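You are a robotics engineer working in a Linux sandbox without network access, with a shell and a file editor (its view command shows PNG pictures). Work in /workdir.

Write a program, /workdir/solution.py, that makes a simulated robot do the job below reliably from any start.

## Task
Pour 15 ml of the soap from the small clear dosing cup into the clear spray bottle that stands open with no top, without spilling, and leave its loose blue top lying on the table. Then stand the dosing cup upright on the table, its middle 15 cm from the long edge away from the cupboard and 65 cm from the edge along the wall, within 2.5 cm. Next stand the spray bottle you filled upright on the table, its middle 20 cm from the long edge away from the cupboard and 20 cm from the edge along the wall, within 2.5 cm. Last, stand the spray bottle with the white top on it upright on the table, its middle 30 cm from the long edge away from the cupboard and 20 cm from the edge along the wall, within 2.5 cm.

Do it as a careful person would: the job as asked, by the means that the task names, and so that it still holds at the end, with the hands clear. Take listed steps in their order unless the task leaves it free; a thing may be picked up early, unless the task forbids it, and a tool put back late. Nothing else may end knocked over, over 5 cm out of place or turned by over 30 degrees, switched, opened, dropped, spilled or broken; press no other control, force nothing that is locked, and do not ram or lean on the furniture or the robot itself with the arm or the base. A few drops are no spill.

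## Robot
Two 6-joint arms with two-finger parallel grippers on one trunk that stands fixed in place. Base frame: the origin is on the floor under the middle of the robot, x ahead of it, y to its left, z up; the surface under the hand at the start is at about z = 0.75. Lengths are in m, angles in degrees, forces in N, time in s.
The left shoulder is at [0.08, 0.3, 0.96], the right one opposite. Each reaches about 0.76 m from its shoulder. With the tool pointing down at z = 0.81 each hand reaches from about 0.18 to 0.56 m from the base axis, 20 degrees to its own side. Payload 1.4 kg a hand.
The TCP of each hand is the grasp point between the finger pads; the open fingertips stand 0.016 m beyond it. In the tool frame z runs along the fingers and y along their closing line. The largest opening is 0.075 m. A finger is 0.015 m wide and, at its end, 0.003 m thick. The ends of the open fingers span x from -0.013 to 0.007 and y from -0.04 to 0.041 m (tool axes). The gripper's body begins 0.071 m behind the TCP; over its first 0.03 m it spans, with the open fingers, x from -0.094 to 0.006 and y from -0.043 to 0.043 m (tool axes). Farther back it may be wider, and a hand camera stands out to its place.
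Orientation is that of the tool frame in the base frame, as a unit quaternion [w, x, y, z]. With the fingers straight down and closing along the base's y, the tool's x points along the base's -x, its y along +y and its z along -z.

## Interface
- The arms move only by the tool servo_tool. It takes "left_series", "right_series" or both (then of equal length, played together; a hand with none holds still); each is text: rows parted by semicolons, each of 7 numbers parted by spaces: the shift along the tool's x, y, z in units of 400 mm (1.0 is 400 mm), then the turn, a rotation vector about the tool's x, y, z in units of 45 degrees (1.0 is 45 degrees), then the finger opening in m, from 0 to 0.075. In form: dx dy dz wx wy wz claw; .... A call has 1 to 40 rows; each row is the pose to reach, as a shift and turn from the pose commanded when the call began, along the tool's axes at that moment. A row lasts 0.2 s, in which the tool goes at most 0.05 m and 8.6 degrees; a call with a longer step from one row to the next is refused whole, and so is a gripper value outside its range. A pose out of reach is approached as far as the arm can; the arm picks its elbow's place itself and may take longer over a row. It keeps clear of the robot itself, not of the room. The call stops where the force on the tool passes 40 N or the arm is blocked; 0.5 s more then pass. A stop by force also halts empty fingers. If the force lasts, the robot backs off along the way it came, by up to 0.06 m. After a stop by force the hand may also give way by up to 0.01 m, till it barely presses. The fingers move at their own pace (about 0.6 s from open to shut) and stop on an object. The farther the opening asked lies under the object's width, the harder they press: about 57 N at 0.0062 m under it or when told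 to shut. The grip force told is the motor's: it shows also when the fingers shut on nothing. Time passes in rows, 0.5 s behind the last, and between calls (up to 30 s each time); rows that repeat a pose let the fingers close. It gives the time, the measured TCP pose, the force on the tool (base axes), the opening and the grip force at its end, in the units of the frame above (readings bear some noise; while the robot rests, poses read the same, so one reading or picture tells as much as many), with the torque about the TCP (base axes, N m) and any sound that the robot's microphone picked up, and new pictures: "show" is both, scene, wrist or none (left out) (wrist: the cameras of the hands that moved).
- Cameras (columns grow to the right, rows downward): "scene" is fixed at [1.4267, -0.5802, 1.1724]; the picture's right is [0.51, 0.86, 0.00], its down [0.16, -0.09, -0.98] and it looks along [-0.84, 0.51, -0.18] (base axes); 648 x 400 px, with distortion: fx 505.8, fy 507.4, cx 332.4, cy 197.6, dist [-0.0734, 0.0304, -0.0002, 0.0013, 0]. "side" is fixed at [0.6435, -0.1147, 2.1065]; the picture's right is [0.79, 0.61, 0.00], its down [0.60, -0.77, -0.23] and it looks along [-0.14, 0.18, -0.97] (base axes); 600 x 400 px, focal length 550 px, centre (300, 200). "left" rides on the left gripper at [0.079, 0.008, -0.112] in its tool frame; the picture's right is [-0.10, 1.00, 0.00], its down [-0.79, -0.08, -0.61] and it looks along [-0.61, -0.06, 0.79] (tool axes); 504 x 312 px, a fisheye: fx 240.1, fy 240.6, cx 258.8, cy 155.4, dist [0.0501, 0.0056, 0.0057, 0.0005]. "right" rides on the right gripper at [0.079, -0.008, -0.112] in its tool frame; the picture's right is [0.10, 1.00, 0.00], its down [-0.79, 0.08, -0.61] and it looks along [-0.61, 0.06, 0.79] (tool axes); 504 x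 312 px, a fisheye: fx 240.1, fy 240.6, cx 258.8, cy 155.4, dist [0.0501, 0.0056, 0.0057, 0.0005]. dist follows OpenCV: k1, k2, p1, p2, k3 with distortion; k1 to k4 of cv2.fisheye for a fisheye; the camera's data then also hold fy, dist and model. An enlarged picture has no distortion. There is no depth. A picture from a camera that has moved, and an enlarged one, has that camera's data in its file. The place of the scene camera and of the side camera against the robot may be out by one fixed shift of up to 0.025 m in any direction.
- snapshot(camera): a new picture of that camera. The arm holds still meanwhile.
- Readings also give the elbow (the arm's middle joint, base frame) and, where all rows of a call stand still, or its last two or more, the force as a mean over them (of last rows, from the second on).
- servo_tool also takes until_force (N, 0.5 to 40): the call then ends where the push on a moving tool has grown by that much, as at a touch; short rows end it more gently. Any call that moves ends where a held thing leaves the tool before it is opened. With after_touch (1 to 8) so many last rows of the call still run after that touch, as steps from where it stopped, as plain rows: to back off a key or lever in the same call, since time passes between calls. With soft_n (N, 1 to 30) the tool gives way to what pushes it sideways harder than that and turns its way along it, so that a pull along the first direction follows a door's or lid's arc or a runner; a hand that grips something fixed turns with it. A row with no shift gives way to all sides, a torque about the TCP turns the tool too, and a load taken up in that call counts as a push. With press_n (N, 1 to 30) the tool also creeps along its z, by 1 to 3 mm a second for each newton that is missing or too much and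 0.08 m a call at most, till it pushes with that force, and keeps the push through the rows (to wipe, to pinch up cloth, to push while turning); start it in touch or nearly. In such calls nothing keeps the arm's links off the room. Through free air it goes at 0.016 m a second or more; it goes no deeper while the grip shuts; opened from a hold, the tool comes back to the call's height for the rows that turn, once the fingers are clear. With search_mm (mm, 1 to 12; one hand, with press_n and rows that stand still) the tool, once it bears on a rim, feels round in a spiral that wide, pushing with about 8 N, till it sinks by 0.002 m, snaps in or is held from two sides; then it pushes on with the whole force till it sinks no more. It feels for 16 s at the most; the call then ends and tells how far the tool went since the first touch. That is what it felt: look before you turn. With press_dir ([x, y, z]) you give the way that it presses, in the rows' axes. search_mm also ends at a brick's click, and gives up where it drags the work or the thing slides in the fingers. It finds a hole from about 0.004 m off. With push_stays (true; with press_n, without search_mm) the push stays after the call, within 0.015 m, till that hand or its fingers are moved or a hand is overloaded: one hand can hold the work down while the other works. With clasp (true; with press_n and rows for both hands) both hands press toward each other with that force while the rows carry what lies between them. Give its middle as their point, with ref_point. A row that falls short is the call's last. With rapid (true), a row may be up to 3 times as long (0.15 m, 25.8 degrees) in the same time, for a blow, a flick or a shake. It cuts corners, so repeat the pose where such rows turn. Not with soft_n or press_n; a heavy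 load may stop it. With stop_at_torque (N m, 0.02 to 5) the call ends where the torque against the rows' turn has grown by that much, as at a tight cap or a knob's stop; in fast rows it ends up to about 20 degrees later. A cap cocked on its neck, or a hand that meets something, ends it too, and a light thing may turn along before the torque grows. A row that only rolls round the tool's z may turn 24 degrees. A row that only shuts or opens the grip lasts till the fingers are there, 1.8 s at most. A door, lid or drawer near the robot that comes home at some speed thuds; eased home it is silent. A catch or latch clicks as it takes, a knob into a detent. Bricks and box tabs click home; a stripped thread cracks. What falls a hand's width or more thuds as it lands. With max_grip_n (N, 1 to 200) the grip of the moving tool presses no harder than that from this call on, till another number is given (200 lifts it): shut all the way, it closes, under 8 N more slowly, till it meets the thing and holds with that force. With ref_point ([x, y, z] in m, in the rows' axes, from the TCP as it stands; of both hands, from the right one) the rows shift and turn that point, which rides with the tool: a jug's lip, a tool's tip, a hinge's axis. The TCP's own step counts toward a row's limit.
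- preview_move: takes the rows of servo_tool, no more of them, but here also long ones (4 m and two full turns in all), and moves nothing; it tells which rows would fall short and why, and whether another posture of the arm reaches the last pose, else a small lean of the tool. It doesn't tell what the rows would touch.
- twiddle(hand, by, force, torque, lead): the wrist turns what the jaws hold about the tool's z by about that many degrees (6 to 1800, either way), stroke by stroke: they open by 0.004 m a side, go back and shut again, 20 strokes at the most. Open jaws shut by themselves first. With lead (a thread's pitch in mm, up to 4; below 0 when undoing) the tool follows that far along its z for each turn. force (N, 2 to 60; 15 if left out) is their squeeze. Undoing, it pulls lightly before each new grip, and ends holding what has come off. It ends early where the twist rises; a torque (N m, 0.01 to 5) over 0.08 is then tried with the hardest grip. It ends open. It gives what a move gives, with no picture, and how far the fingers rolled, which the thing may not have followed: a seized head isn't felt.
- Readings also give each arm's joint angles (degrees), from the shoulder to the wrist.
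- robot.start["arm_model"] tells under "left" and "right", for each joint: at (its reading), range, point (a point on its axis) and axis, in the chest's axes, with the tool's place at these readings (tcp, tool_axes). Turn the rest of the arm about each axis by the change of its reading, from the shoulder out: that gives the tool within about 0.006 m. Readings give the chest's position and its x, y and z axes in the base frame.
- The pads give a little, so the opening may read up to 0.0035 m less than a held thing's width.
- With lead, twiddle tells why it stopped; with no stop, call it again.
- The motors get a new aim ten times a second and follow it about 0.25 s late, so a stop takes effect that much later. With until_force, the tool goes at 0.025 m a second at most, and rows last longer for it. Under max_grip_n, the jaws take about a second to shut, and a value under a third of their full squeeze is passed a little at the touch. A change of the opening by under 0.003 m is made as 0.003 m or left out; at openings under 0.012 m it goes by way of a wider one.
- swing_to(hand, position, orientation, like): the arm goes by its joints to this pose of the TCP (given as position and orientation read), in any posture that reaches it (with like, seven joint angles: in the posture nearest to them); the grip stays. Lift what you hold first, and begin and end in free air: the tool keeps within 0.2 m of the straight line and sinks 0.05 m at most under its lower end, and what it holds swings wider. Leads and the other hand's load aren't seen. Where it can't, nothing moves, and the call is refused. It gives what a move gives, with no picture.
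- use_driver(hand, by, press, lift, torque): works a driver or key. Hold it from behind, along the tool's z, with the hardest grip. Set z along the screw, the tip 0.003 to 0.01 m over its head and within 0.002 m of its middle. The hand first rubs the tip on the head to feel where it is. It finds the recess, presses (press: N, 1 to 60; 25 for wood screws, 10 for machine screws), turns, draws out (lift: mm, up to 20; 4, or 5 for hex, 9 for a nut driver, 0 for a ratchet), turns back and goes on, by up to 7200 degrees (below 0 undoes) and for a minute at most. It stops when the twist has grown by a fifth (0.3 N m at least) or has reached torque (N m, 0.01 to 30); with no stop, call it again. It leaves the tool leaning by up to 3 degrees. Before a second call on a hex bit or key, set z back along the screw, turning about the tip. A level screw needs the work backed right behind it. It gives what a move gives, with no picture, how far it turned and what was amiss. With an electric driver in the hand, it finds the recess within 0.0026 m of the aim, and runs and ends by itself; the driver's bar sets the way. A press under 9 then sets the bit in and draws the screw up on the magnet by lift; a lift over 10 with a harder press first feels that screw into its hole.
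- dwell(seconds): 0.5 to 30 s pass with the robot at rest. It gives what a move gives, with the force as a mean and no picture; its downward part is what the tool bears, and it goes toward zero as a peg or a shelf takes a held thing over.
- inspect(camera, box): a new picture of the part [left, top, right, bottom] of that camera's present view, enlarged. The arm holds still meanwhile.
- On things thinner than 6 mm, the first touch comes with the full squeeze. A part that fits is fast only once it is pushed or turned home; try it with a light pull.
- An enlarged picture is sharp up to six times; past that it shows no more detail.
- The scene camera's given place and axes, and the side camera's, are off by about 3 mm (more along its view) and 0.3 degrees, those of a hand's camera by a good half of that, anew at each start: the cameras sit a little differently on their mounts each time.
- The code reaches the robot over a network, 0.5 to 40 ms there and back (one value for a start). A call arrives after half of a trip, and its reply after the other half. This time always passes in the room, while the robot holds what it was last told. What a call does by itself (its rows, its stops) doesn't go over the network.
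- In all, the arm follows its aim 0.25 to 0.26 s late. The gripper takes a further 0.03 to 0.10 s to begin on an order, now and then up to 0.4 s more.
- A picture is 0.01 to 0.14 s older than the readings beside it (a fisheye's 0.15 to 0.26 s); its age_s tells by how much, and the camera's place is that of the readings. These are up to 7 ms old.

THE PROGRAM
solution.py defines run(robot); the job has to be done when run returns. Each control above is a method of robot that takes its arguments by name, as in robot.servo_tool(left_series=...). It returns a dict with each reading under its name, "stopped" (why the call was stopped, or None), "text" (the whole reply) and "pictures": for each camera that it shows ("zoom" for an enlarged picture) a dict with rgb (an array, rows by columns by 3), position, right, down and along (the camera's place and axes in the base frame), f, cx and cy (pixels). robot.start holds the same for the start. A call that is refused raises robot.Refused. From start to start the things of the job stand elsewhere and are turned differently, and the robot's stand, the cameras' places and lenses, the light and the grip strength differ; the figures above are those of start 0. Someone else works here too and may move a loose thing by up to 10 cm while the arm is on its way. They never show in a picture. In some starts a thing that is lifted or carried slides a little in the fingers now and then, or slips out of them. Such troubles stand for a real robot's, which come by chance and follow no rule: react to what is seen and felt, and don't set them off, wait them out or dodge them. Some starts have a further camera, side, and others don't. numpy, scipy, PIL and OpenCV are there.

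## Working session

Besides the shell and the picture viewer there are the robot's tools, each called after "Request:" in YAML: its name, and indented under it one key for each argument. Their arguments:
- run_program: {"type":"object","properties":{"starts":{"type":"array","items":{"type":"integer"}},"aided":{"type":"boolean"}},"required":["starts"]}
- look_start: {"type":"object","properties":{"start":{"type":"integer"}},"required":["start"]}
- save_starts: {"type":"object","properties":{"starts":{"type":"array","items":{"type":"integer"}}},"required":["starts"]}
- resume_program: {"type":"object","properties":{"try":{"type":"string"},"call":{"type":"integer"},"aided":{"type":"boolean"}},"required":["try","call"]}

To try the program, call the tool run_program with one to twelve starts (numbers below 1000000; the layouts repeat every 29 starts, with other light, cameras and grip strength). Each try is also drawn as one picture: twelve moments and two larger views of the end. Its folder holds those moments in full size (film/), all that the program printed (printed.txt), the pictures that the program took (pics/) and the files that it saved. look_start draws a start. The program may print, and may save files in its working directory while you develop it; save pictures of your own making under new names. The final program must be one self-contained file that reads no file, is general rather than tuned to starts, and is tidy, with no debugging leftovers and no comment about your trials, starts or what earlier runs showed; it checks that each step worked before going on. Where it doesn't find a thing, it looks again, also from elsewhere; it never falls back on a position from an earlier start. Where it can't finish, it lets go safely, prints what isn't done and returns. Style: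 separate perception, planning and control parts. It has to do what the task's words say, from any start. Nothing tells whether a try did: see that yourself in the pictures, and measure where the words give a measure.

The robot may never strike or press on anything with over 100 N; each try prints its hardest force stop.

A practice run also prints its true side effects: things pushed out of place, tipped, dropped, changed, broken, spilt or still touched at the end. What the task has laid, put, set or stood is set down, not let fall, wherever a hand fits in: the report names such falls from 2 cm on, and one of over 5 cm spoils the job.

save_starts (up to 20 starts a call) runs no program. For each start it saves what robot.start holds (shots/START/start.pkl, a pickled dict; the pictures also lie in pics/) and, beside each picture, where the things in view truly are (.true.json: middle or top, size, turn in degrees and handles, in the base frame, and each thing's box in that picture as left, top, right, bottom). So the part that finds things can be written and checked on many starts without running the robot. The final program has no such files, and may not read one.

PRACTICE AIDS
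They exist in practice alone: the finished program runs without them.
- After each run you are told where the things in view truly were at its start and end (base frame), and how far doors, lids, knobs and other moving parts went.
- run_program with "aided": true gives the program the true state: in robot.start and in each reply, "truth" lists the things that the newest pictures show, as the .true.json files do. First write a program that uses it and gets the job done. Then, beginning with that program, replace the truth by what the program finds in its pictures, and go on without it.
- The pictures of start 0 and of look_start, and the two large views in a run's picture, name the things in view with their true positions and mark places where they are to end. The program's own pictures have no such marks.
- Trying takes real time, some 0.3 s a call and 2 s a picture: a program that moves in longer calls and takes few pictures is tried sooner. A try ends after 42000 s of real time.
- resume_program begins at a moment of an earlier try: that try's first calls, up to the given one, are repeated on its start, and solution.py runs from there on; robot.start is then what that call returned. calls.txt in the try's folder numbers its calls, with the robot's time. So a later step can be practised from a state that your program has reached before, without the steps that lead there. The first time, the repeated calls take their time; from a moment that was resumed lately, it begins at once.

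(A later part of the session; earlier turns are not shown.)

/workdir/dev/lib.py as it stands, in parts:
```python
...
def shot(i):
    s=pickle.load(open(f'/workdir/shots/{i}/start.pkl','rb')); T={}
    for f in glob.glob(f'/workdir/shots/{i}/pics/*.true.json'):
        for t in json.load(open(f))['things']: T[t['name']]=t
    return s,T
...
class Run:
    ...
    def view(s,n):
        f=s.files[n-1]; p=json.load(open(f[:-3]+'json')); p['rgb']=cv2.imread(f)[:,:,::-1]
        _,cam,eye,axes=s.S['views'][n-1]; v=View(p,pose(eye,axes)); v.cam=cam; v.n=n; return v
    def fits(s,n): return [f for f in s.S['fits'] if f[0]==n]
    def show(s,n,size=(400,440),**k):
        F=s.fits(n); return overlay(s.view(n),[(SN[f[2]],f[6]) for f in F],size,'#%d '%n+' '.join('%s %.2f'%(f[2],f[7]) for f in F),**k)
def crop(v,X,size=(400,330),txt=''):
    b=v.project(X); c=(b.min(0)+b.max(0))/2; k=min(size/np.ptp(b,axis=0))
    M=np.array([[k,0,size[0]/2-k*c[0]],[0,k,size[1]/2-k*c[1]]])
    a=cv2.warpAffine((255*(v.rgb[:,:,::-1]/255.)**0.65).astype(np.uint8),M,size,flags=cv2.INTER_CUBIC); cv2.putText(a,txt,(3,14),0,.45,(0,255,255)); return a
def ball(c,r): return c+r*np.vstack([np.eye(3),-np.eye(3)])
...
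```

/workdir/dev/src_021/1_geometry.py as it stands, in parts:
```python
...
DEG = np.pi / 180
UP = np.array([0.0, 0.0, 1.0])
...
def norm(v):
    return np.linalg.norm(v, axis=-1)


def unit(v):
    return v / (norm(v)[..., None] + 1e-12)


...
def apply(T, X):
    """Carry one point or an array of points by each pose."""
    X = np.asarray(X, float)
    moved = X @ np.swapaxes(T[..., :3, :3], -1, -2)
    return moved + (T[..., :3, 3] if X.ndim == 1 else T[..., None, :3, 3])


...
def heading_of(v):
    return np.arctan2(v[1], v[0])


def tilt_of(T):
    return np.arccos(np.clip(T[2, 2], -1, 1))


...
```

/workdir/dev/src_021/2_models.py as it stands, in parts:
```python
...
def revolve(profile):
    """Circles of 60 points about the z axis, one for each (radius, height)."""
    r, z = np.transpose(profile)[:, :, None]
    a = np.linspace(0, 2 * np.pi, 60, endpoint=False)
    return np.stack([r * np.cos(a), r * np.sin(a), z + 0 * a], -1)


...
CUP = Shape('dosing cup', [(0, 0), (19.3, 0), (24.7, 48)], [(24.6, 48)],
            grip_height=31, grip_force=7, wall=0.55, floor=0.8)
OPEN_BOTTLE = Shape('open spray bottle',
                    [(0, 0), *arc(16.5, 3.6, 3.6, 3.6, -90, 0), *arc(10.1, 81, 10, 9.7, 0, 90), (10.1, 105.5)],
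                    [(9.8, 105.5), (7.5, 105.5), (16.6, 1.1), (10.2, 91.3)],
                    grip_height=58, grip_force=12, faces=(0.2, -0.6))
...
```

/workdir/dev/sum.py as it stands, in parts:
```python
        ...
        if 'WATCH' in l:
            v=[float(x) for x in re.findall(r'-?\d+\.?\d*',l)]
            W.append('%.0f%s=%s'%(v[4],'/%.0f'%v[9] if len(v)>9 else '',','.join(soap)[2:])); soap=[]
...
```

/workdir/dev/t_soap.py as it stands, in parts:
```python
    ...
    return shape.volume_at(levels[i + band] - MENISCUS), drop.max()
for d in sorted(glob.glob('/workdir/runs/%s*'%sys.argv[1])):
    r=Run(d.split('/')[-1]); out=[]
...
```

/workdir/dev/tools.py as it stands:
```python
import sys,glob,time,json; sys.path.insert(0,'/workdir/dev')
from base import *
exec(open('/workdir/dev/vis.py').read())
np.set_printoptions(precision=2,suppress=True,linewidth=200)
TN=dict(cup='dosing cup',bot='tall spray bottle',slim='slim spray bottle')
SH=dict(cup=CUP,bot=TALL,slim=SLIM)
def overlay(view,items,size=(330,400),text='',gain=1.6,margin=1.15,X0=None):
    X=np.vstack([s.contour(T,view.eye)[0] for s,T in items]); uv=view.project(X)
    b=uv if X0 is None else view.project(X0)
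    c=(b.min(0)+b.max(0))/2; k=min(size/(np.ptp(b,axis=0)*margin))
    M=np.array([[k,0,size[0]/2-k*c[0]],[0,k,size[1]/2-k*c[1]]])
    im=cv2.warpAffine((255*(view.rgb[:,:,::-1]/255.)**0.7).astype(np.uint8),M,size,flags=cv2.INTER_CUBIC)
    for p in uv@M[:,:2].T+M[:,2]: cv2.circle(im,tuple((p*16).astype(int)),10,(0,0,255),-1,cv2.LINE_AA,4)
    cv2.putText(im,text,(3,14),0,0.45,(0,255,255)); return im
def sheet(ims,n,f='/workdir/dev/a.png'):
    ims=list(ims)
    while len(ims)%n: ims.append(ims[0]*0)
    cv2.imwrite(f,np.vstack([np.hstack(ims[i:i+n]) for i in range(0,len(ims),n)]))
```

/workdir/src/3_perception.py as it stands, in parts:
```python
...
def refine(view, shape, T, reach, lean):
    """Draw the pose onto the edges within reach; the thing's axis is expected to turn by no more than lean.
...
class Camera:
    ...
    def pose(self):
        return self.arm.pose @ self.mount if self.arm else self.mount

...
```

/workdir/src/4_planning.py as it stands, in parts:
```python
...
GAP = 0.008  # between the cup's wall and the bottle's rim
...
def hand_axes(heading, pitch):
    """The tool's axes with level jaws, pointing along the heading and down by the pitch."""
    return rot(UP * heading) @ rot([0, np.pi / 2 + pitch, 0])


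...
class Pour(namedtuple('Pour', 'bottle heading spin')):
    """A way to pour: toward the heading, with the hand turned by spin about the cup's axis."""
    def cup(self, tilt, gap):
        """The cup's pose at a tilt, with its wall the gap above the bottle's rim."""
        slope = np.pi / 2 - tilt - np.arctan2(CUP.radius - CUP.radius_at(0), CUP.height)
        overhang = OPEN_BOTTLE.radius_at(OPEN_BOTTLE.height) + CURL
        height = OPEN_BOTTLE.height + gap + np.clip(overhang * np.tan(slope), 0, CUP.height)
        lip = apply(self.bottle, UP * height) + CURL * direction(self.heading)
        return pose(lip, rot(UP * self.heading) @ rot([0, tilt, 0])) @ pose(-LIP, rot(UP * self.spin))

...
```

View /workdir/dev/a.png

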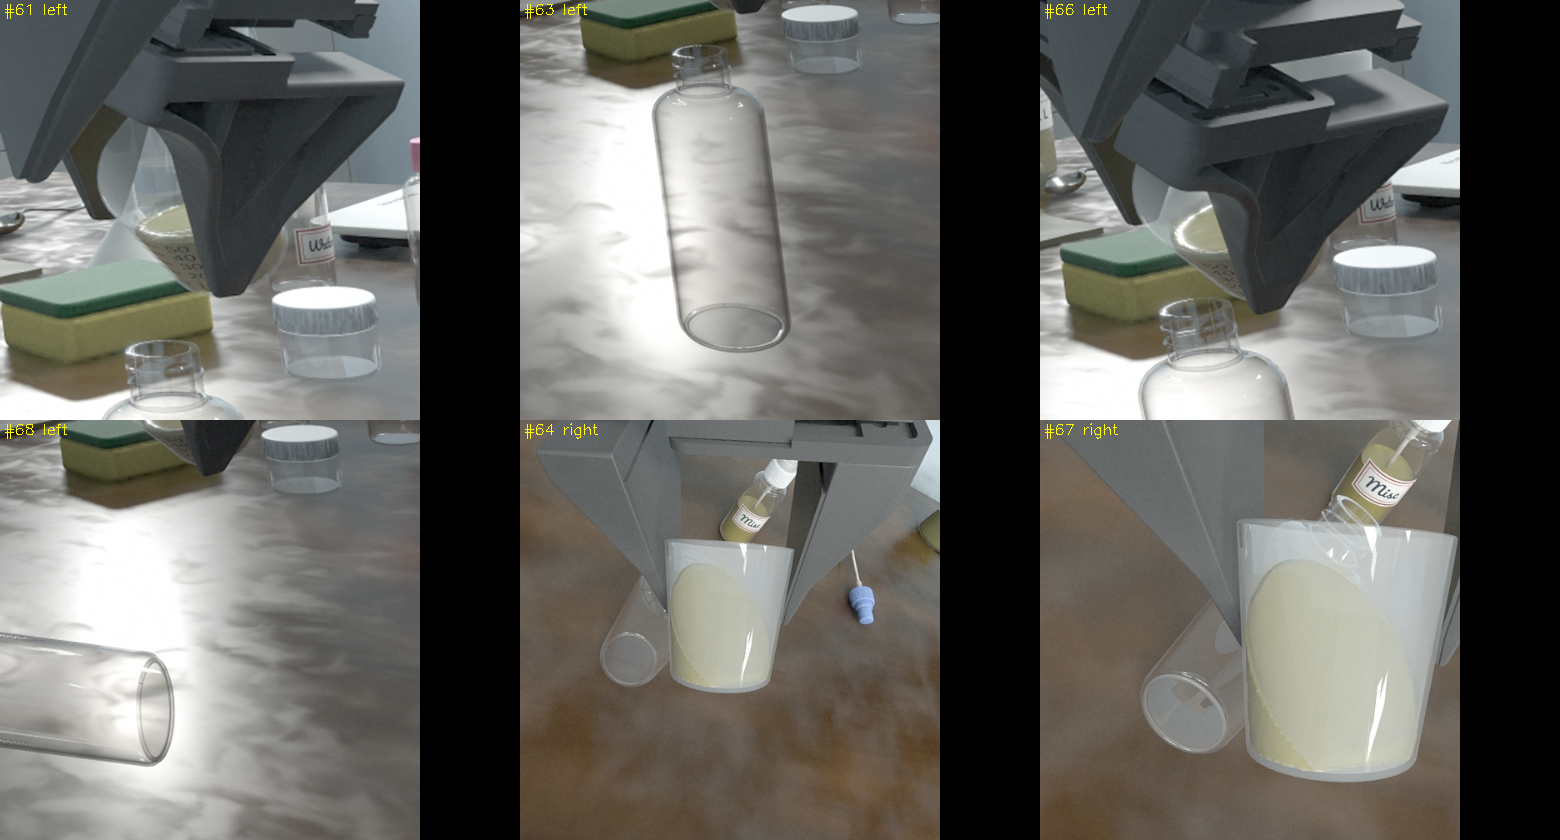

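```bash
cd /workdir/dev && grep "WATCH\|SLIPPED" ../runs/022_start309/trace.txt | cut -c1-120; cat > t_pour.py <<'E'
from lib import *
r=Run(sys.argv[1]); rows=[]
for cam in sys.argv[2:]:
    F=[f for f in r.S['fits'] if f[1]==cam and f[2]=='cup' and tilt_of(f[3])>56*DEG and f[4]<0.015][-6:]
    ims=[]
    for f in F:
        v=r.view(f[0]); v.eye,v.axes=f[8],f[9]; T=f[6]; lip=apply(T,UP*CUP.height)+CUP.radius*unit(-UP+T[:3,2]*T[2,2])
        im=crop(v,ball(lip-UP*.012,.028),(260,300))
        if cam!='scene': im=np.ascontiguousarray(im[::-1,::-1])
        cv2.putText(im,'#%d %.0f'%(f[0],tilt_of(T)/DEG),(3,14),0,.45,(0,255,255)); ims.append(im)
    rows+=ims+[np.zeros((300,260,3),np.uint8)]*(6-len(ims))
sheet(rows,6)
E
python3 t_pour.py '022*t309' scene left
```

```text
  64.9  WATCH lip [-12.6   3.8  46.9] tilt 38.3 ml 0.00 true [-10.8   3.5  45.8] 39
  67.6  WATCH lip [-15.1   2.3  27.1] tilt 50.1 ml 0.00 true [-13.6   2.3  26.7] 50
  70.5  WATCH lip [ 5.3  0.1 16.3] tilt 54.5 ml 0.00 true [ 3.9  1.4 14.1] 55
  75.7  WATCH lip [ 7.  -0.3 14.3] tilt 58.4 ml 0.00 true [ 4.8  1.6 12.8] 59
  81.3  WATCH lip [ 6.4 -0.9 14.1] tilt 63.2 ml 0.98 true [ 5.7  1.2 12. ] 63
  86.9  WATCH lip [ 4.7  1.7 12. ] tilt 67.8 ml 3.64 true [ 4.3  2.6 11.4] 68
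  92.2  WATCH lip [ 5.3  0.2 10.8] tilt 72.0 ml 7.04 true [ 4.1  2.1 10.2] 72
  97.3  WATCH lip [ 7.  -3.  12.1] tilt 76.4 ml 9.26 true [ 6.6 -4.  10.9] 77
 101.2  WATCH lip [ 5.6 -0.9 11.5] tilt 77.7 ml 10.55 true [ 6.3 -1.8 11.2] 78
 153.0 SLIPPED
```

View /workdir/dev/a.png

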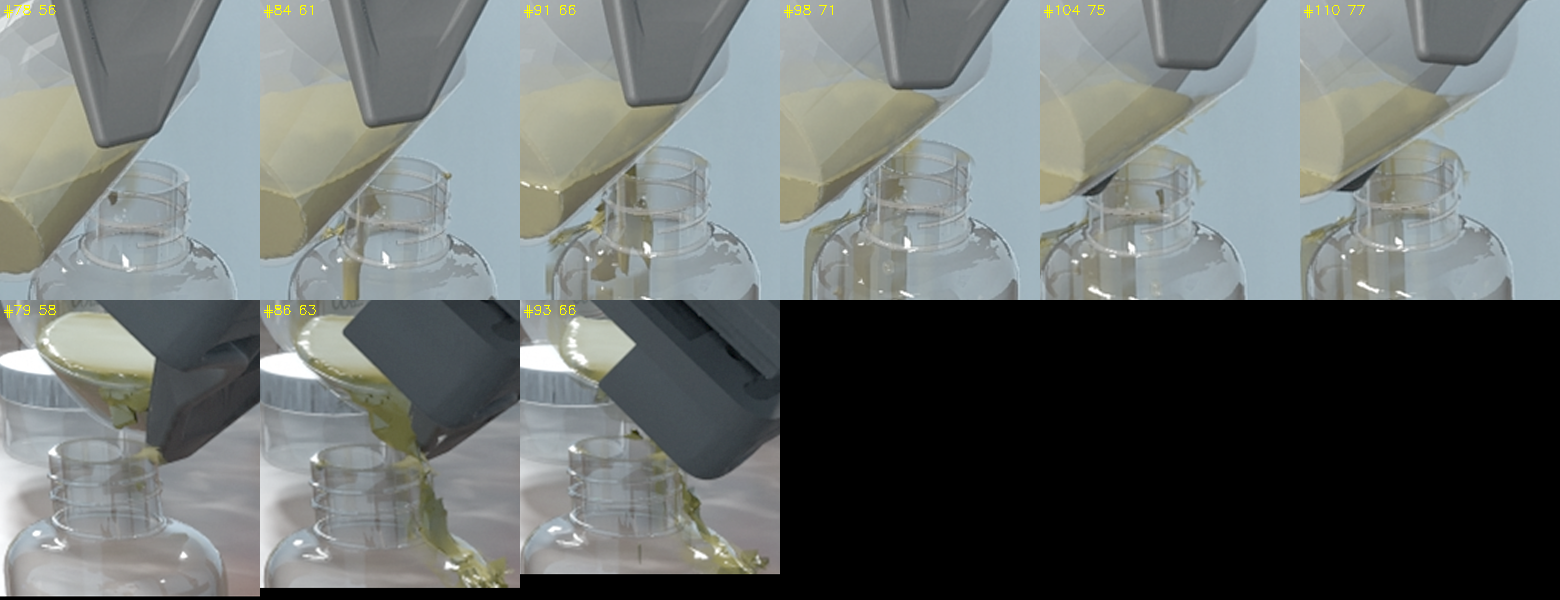

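```bash
cd /workdir/dev; cat > t_pour2.py <<'E'
from lib import *
ims=[]
for d in sorted(glob.glob('/workdir/runs/%s'%sys.argv[1])):
    r=Run(d.split('/')[-1])
    F=[f for f in r.S['fits'] if f[1]!='side' and f[2]=='cup' and 61*DEG<tilt_of(f[3])<74*DEG and f[4]<0.015]
    side=lambda f: abs(np.cross(unit(f[3][:3,2]*[1,1,0]),unit((f[8]-f[3][:3,3])*[1,1,0]))[2])
    if not F: continue
    cam=max(F,key=lambda f: side(f)+0.35*(f[1]!='scene'))[1]
    F=[f for f in F if f[1]==cam][:2]
    for f in F:
        v=r.view(f[0]); v.eye,v.axes=f[8],f[9]; T=f[6]; lip=apply(T,UP*CUP.height)+CUP.radius*unit(-UP+T[:3,2]*T[2,2])
        im=crop(v,ball(lip-UP*.014,.024),(200,250))
        if cam!='scene': im=np.ascontiguousarray(im[::-1,::-1])
        cv2.putText(im,'%s #%d %.0f s%.1f'%(d.split('start')[1],f[0],tilt_of(f[3])/DEG,side(f)),(3,14),0,.45,(0,0,255)); ims.append(im)
sheet(ims,8)
E
python3 t_pour2.py '02[12]*'
```

```text
(no output)
```

View /workdir/dev/a.png

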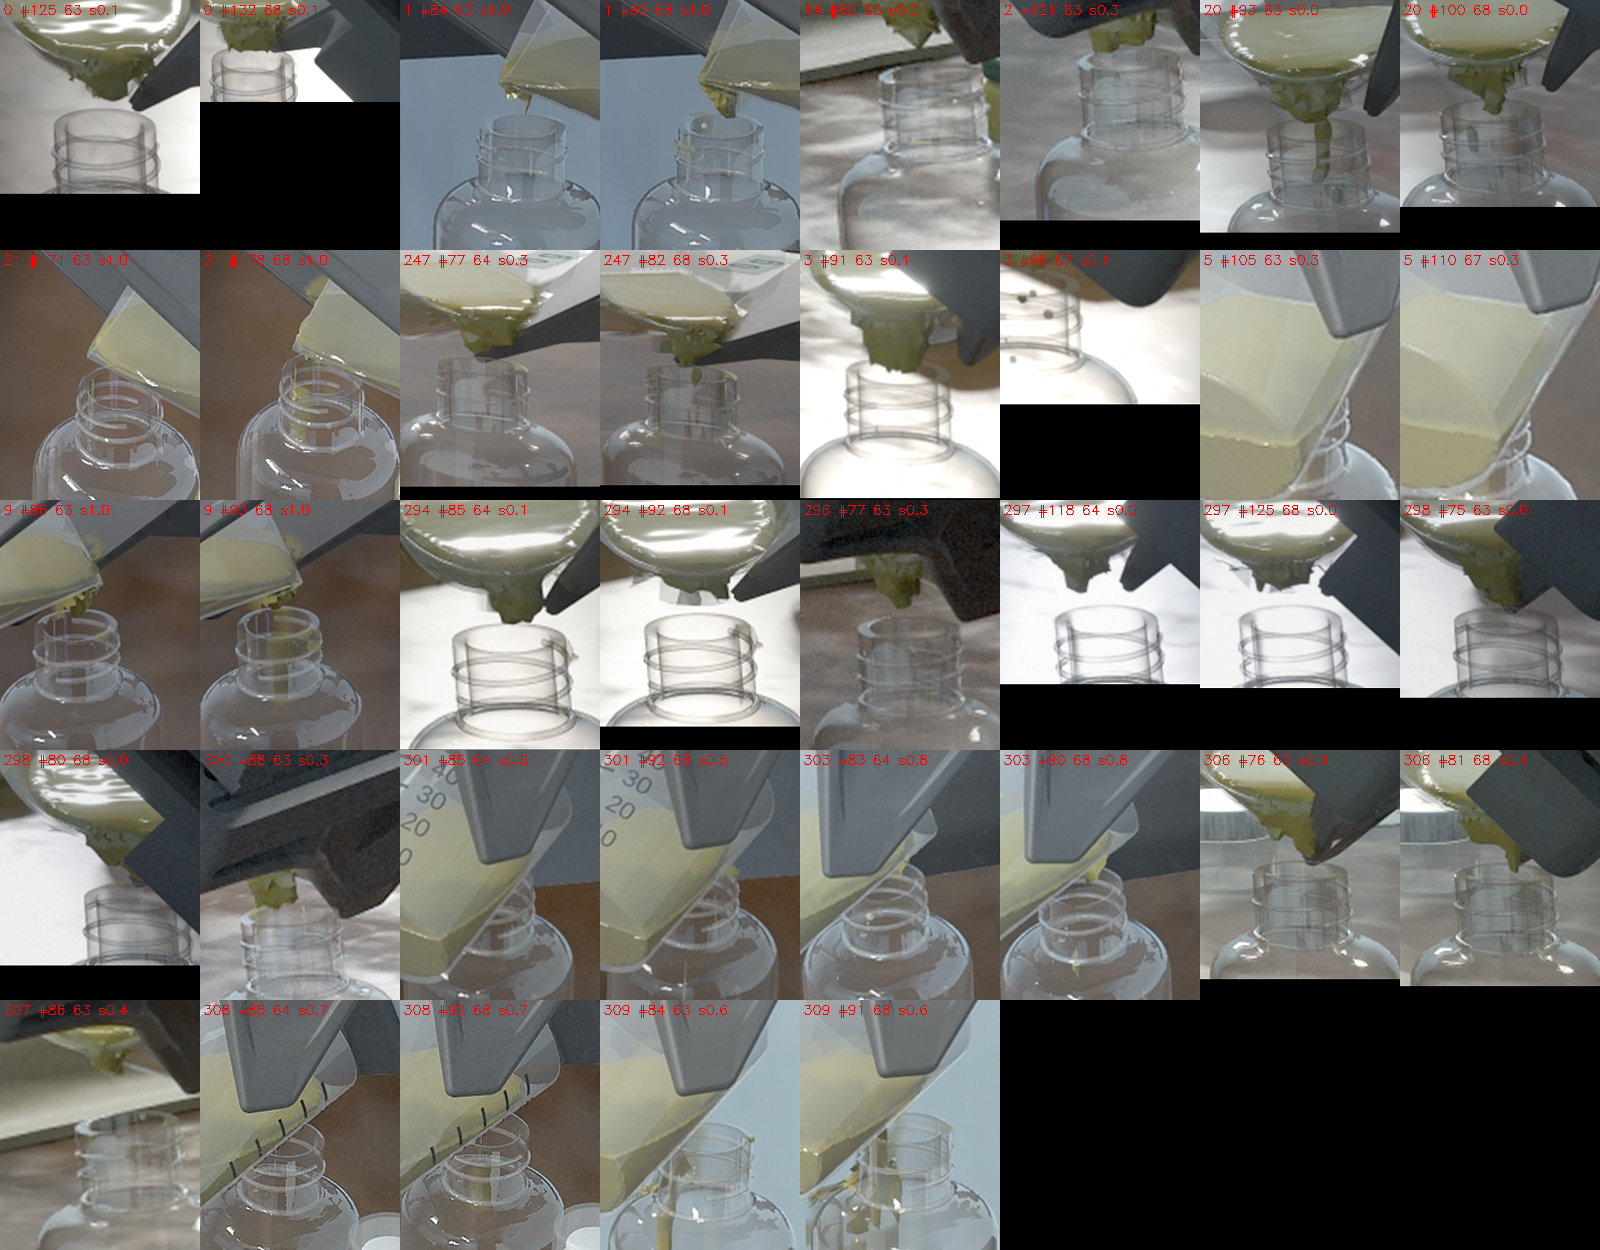

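```bash
cd /workdir/dev && cat > t_fin.py <<'E'
from lib import *
import re
for d in sorted(glob.glob('/workdir/runs/%s'%sys.argv[1])):
    r=Run(d.split('/')[-1]); L=open(d+'/trace.txt').read().split('\n')
    F=[f for f in r.S['fits'] if f[2]=='cup' and 52*DEG<tilt_of(f[3])<65*DEG and f[4]==0.02]
    f=F[-1]; T=f[3]; down=T[:3,:3].T@-UP; spin=-heading_of(down)
    i=next(i for i,l in enumerate(L) if '#%d '%f[0] in l); h=[l for l in L[:i] if ' hold ' in l][-1]; w=[l for l in L[:i] if ' move ' in l][-1]
    v=[float(x) for x in re.findall(r'-?\d+\.?\d*',h[h.index('hold'):])]; width=float(w.split()[-1])/1e3
    H=pose(np.array(v[:3])/1e3,hand_axes(0,v[3]*DEG))
    tips=np.array([[x,s*(width/2+y),.016] for x in (-.005,.005) for y in (0,.003) for s in [np.sign(-spin)]])
    p=Pour(np.eye(4),0,spin); X=apply(p.cup(59*DEG,GAP)@H,tips)-UP*OPEN_BOTTLE.height
    print(d.split('start')[1],'spin %.0f'%(spin/DEG),v,'w',width,'tip',(X.mean(0)*1e3).round(),'r %.1f'%(norm(X[:,:2]).min()*1e3), w[w.index('q'):w.index('F')])
E
python3 t_fin.py '02[12]*'; python3 - <<'E'
import sys; sys.path.insert(0,'/workdir/dev')
from lib import *
r=Run('022*t309'); ims=[]
for n in (72,79,86,77,83,90):
    f=r.fits(n)[0]; v=r.view(n); v.eye,v.axes=f[8],f[9]; T=f[6]; lip=apply(T,UP*CUP.height)+CUP.radius*unit(-UP+T[:3,2]*T[2,2])
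    im=np.ascontiguousarray(crop(v,ball(lip-UP*.012,.028),(520,480))[::-1,::-1]); cv2.putText(im,'#%d %s %.0f'%(n,f[1],tilt_of(f[3])/DEG),(3,14),0,.5,(0,0,255)); ims.append(im)
sheet(ims,3)
E
```

```text
0 spin -44 [0.3, 0.0, 30.1, 40.8] w 0.0456 tip [-18.   9.  -0.] r 15.1 q [ 56.  43.  79.  24. 113. -66.] 
1 spin 36 [-0.5, 0.5, 28.0, 40.0] w 0.0445 tip [-21. -12.   1.] r 19.2 q [ 47.  21. 111.  30. 122. -47.] 
14 spin -46 [0.7, 1.6, 27.9, 39.5] w 0.044899999999999995 tip [-19.   9.  -3.] r 15.9 q [ 36.  48.  71.  26. 116. -65.] 
2 spin -44 [-0.5, 0.2, 28.4, 41.2] w 0.046 tip [-20.  10.  -1.] r 17.1 q [ 46.  58.  52.  39. 119. -58.] 
20 spin -35 [1.2, -0.0, 29.0, 36.0] w 0.0445 tip [-19.  11.   0.] r 16.7 q [ 46.  36.  89.  34. 109. -64.] 
21 spin 47 [1.9, 0.5, 30.9, 40.0] w 0.046200000000000005 tip [-17.  -6.  -1.] r 12.6 q [ 38.  43.  81.  25. 120. -57.] 
247 spin -45 [-0.1, -0.7, 29.7, 44.4] w 0.0442 tip [-20.   8.   0.] r 16.6 q [ 46.  10. 132.   2. 115. -66.] 
3 spin -35 [3.0, 0.8, 29.4, 39.8] w 0.0458 tip [-18.  12.  -2.] r 16.5 q [ 48.  41.  80.  36. 113. -59.] 
5 spin -47 [0.4, 0.8, 30.5, 41.8] w 0.0455 tip [-18.   8.  -1.] r 14.4 q [ 43.  53.  62.  34. 123. -58.] 
9 spin -45 [-1.2, 1.0, 30.1, 40.6] w 0.046 tip [-18.  10.  -0.] r 15.9 q [ 35.  48.  70.  27. 118. -54.] 
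294 spin -45 [-2.1, -2.7, 29.0, 40.6] w 0.0442 tip [-21.   8.   2.] r 17.5 q [ 48.  38.  90.  20. 110. -71.] 
296 spin -45 [0.1, -2.6, 29.1, 39.2] w 0.0448 tip [-20.   6.   1.] r 15.6 q [ 43.  55.  56.  35. 118. -55.] 
297 spin -45 [-1.1, -0.8, 28.3, 40.8] w 0.0458 tip [-20.   9.  -0.] r 17.2 q [ 55.  37.  89.  22. 118. -54.] 
298 spin -48 [1.6, 0.0, 23.5, 41.8] w 0.0439 tip [-24.   6.  -4.] r 19.3 q [ 55.  37.  92.  19. 123. -55.] 
300 spin -45 [1.4, -0.1, 25.7, 41.2] w 0.0442 tip [-22.   7.  -3.] r 18.0 q [ 40.  56.  58.  36. 115. -62.] 
301 spin -45 [0.4, 0.2, 30.6, 40.1] w 0.045899999999999996 tip [-17.   9.  -1.] r 14.5 q [ 51.  42.  82.  24. 111. -67.] 
302 spin -35 [4.5, -2.0, 31.7, 38.9] w 0.0444 tip [-16.   8.   0.] r 13.0 q [ 39.  40.  79.  38. 104. -57.] 
303 spin -34 [0.3, -1.0, 32.1, 41.1] w 0.0446 tip [-18.  12.   3.] r 16.4 q [ 31.  36.  88.  36. 105. -69.] 
306 spin -46 [-0.6, -0.1, 30.3, 39.0] w 0.0446 tip [-18.   8.   0.] r 14.7 q [ 43.  31. 100.  20. 115. -59.] 
307 spin -45 [-1.8, 0.8, 27.7, 40.3] w 0.0445 tip [-21.  10.  -1.] r 18.1 q [ 38.  59.  48.  38. 116. -58.] 
308 spin -45 [0.3, -0.1, 29.1, 34.7] w 0.0451 tip [-18.   7.  -1.] r 14.0 q [ 51.  55.  56.  35. 113. -59.] 
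309 spin -45 [1.6, -0.6, 28.7, 39.8] w 0.044899999999999995 tip [-19.   7.  -2.] r 15.0 q [ 45.  28. 103.  16. 116. -57.] 
```

View /workdir/dev/a.png

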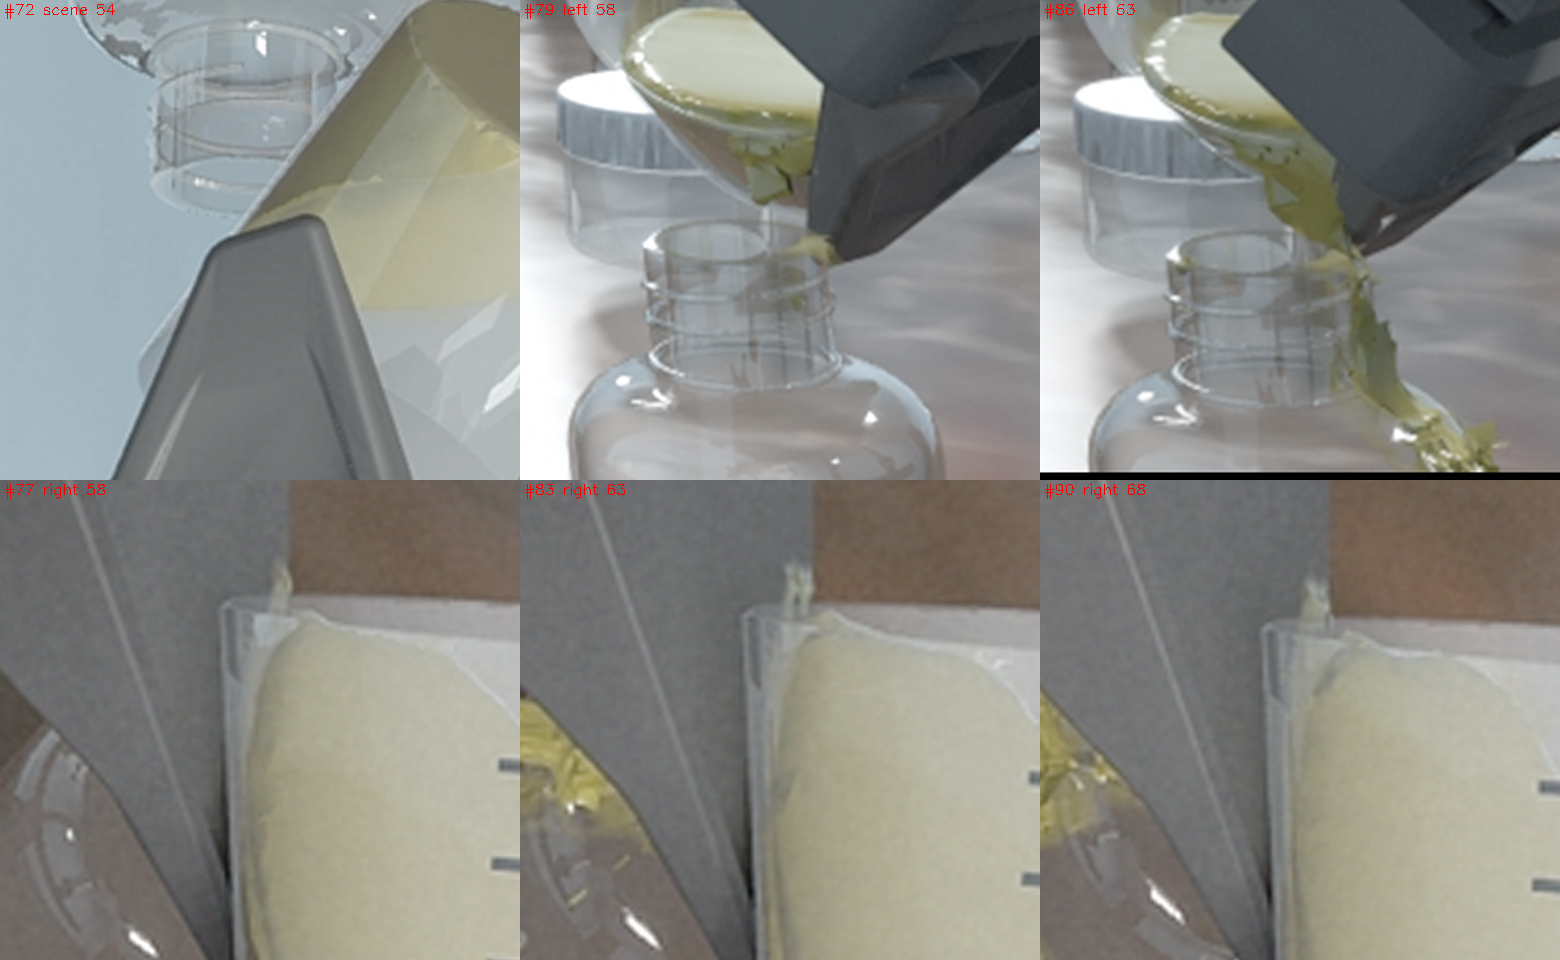

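```bash
cd /workdir && n=$(grep -n TROUBLE runs/022_start306/trace.txt | head -1 | cut -d: -f1); sed -n "1,$((n))p" runs/022_start306/trace.txt | grep " bot  \|WATCH" | grep -v right | tail -22 | cut -c1-110; sed -n 368,389p runs/022_start302/trace.txt | grep -v "#" | cut -c1-150
```

```text
  40.3    #39 left  bot  0.78 vis 1.00 [ 2.3 -1.7  1.8] [-0.8  0.1  0. ] tilt 0.8
  57.3    #48 side  bot  0.94 vis 1.00 [-2.9 -2.8 12.3] [ 0.1 -0.1  0. ] tilt 0.1
  57.3    #52 left  bot  0.80 vis 1.00 [ 0.9 -1.2 -1.1] [-0.4 -0.7  0. ] tilt 0.8
  57.3    #53 side  bot  0.92 vis 1.00 [-3.4 -1.5 11.7] [ 0.1 -0.1  0. ] tilt 0.1
  57.3    #54 left  bot  0.82 vis 1.00 [ 0.6 -0.6 -0.4] [-0.4 -0.6  0. ] tilt 0.7
  67.0    #59 left  bot  0.83 vis 1.00 [-0.   0.6  0.5] [-0.6 -0.6  0. ] tilt 0.8
  67.0  WATCH lip [-19.9  -0.4  45.6] tilt 40.8 ml 0.00 true [-21.6  -1.4  44.3] 41
  69.4    #63 left  bot  0.80 vis 1.00 [0.2 0.2 0.3] [-0.5 -0.6  0. ] tilt 0.8
  69.4  WATCH lip [-13.7   1.   27.7] tilt 50.1 ml 0.00 true [-15.9   0.2  26.7] 50
  71.8    #68 left  bot  0.80 vis 1.00 [-0.1  0.7  0.5] [-0.8 -1.   0. ] tilt 1.2
  71.8  WATCH lip [ 2.6  1.1 15.5] tilt 54.7 ml 0.00 true [ 2.1  0.5 14.9] 55
  76.9    #73 left  bot  0.79 vis 1.00 [0.5 0.9 0.4] [-1.  -0.9  0. ] tilt 1.4
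  76.9  WATCH lip [ 5.4 -1.2 16.4] tilt 59.4 ml 0.00 true [ 4.1 -1.1 15.2] 59
  82.0    #78 left  bot  0.78 vis 1.00 [-0.3  1.8  1.1] [-2.3 -1.7  0. ] tilt 2.9
  82.0  WATCH lip [ 6.1 -1.6 15.4] tilt 63.5 ml 0.00 true [ 6.5 -1.7 14.9] 63
  87.1    #83 left  bot  0.73 vis 1.00 [-0.4  1.9  0.4] [ 0.1 -0.2  0. ] tilt 0.2
  87.1  WATCH lip [ 6.4 -1.6 14. ] tilt 68.0 ml 2.94 true [ 6.4 -2.1 13.4] 68
  92.3    #88 left  bot  0.69 vis 1.00 [-1.1  2.8  1.3] [ 0.6 -0.2  0. ] tilt 0.6
  92.3  WATCH lip [ 5.8 -0.  11.7] tilt 72.9 ml 7.62 true [ 6.  -0.1 11.7] 73
  96.9    #92 left  bot  0.68 vis 0.98 [-0.3  1.9  0.5] [-0.2 -0.3  0. ] tilt 0.4
  96.9  WATCH lip [ 6.2 -1.8 11.3] tilt 77.0 ml 10.43 true [ 6.5 -1.4 10.6] 77
 100.4    #96 left  bot  0.66 vis 0.84 [-1.2  1.5 13.3] [-0.5 -1.8  0. ] tilt 1.9
 316.3   move left 1 to [314. 246. 960.] miss [ 0.3 -0.   0.4] q [  1. -36. 145.  25.  68. -19.] F [1. 0. 1.] w 75.0
 316.3   learn True [-7.3  7.6 13. ] shift [-10.   3.  13.] twist [-1.2 -0.2  2.5]
 316.3   learn True [-2.1  7.5 -0.8] shift [-13.  14.  11.] twist [-0.2 -0.8  3. ]
 316.3 PARK
 321.3   move left 3 to [314. 246. 960.] miss [-0.9  0.4 -3.5] q [  5. -32. 146.  20.  71. -14.] F [-2.  1. -2.] w 75.0
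 323.8   move right 10 to [ 237. -110.  960.] miss [ 0.5  0.  -0.4] q [ 50. -34. 144.  22. 105.   9.] F [-2. -3. -3.] w 75.0
 323.8   learn True [-1.3  1.3  1.1] shift [-24.   4.  -1.] twist [ 0.5 -0.8  4.1]
 323.8   learn True [ 1.2  0.5 -0.6] shift [-22.   5.  -1.] twist [ 0.5 -0.7  4. ]
 323.8 PARK
 329.8   move right 11 to [ 314. -246.  960.] miss [-0.4 -0.  -0.1] q [  0. -30. 142.  24.  67. -25.] F [-1.  2. -2.] w 75.0
 332.0 STOPPED stopped in row 9 (left hand): the arm was blocked; the commanded pose is now the measured one
 332.0 TROUBLE the left arm was stopped: stopped in row 9 (left hand): the arm was blocked; the commanded pose is now the measured one
```

```bash
cd /workdir/dev && cat > t.py <<'E'
from lib import *
r=Run('022*t302')
for i,c in enumerate(r.S['calls']):
    if c[2]['stopped']:
        print(c[2]['text'][:900]); print(r.S['calls'][i-1][2]['left_joint angles'])
s,_=shot(0); print(s['arm_model']['left']['range'], s['arm_model']['left']['point'])
r=Run('022*t306'); f=r.fits(96)[0]; v=r.view(96); v.eye,v.axes,v.blinds=f[8],f[9],f[10]
F=refine(v,OPEN_BOTTLE,f[3],.002,f[5]); print(F.score,(F.pose-f[3])[:3,3]*1e3)
ims=[r.show(96,(300,440)),r.show(92,(300,440))]
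for s in ('300','301','309'):
    r=Run('022*t'+s); f=[f for f in r.S['fits'] if f[2]=='bot' and f[1]=='scene'][-1]; ims.append(crop(r.view(f[0]),apply(f[6],revolve([(.025,-.008),(.025,.125)]).reshape(-1,3)),(300,440),s))
sheet(ims,5)
E
python3 t.py
```

```text
time: 332.0
left_position: [0.2619, 0.1253, 0.9449]
left_orientation: [0.395, 0.215, 0.885, -0.122]
left_force: [0.2, -0.8, 0.3]
left_ft_torque: [0.0, 0.0, 0.03]
left_gripper_width: 0.075
left_finger_force: 0.1
left_joint angles: [45.5, -35.1, 0.0, 147.7, 19.5, 101.0, 13.3]
left_elbow: [-0.0321, 0.394, 1.176]
right_position: [0.3355, -0.2528, 0.9595]
right_orientation: [0.404, -0.269, 0.869, 0.097]
right_force: [0.0, 0.9, -0.6]
right_ft_torque: [-0.02, 0.0, 0.01]
right_gripper_width: 0.075
right_finger_force: 0.1
right_joint angles: [0.1, -29.8, 0.0, 141.6, 23.5, 67.4, -24.9]
right_elbow: [-0.051, -0.2999, 1.189]
left joints allow a turn about the tool's z of: [140.0, -110.0]
the left forearm leant on something, up to 18 N
chest position: [0.0001, -0.0001, 0.9601]
chest axes: [[1.0, 0.0, 0.0], [0.0, 1.0, 0.0], [0.0, 0.0, 1.0]]
stops so far: 1
stopped in row 9 (left hand): the arm was blo
[5.5, -31.6, 0.0, 145.9, 19.9, 71.4, -13.5]
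[[-148.0, 173.0], [-88.0, 118.0], [0.0, 0.0], [2.0, 175.0], [-88.0, 88.0], [2.0, 178.0], [-118.0, 118.0]] [[0.06, 0.3, -0.0409], [0.08, 0.3, 0.0], [0.08, 0.3, 0.0], [0.1985, 0.2999, 0.2359], [0.4408, 0.2999, 0.1658], [0.4802, 0.2999, 0.0918], [0.4407, 0.2996, 0.0565]]
0.6388340837767119 [ 1.04  0.22 -0.53]
```

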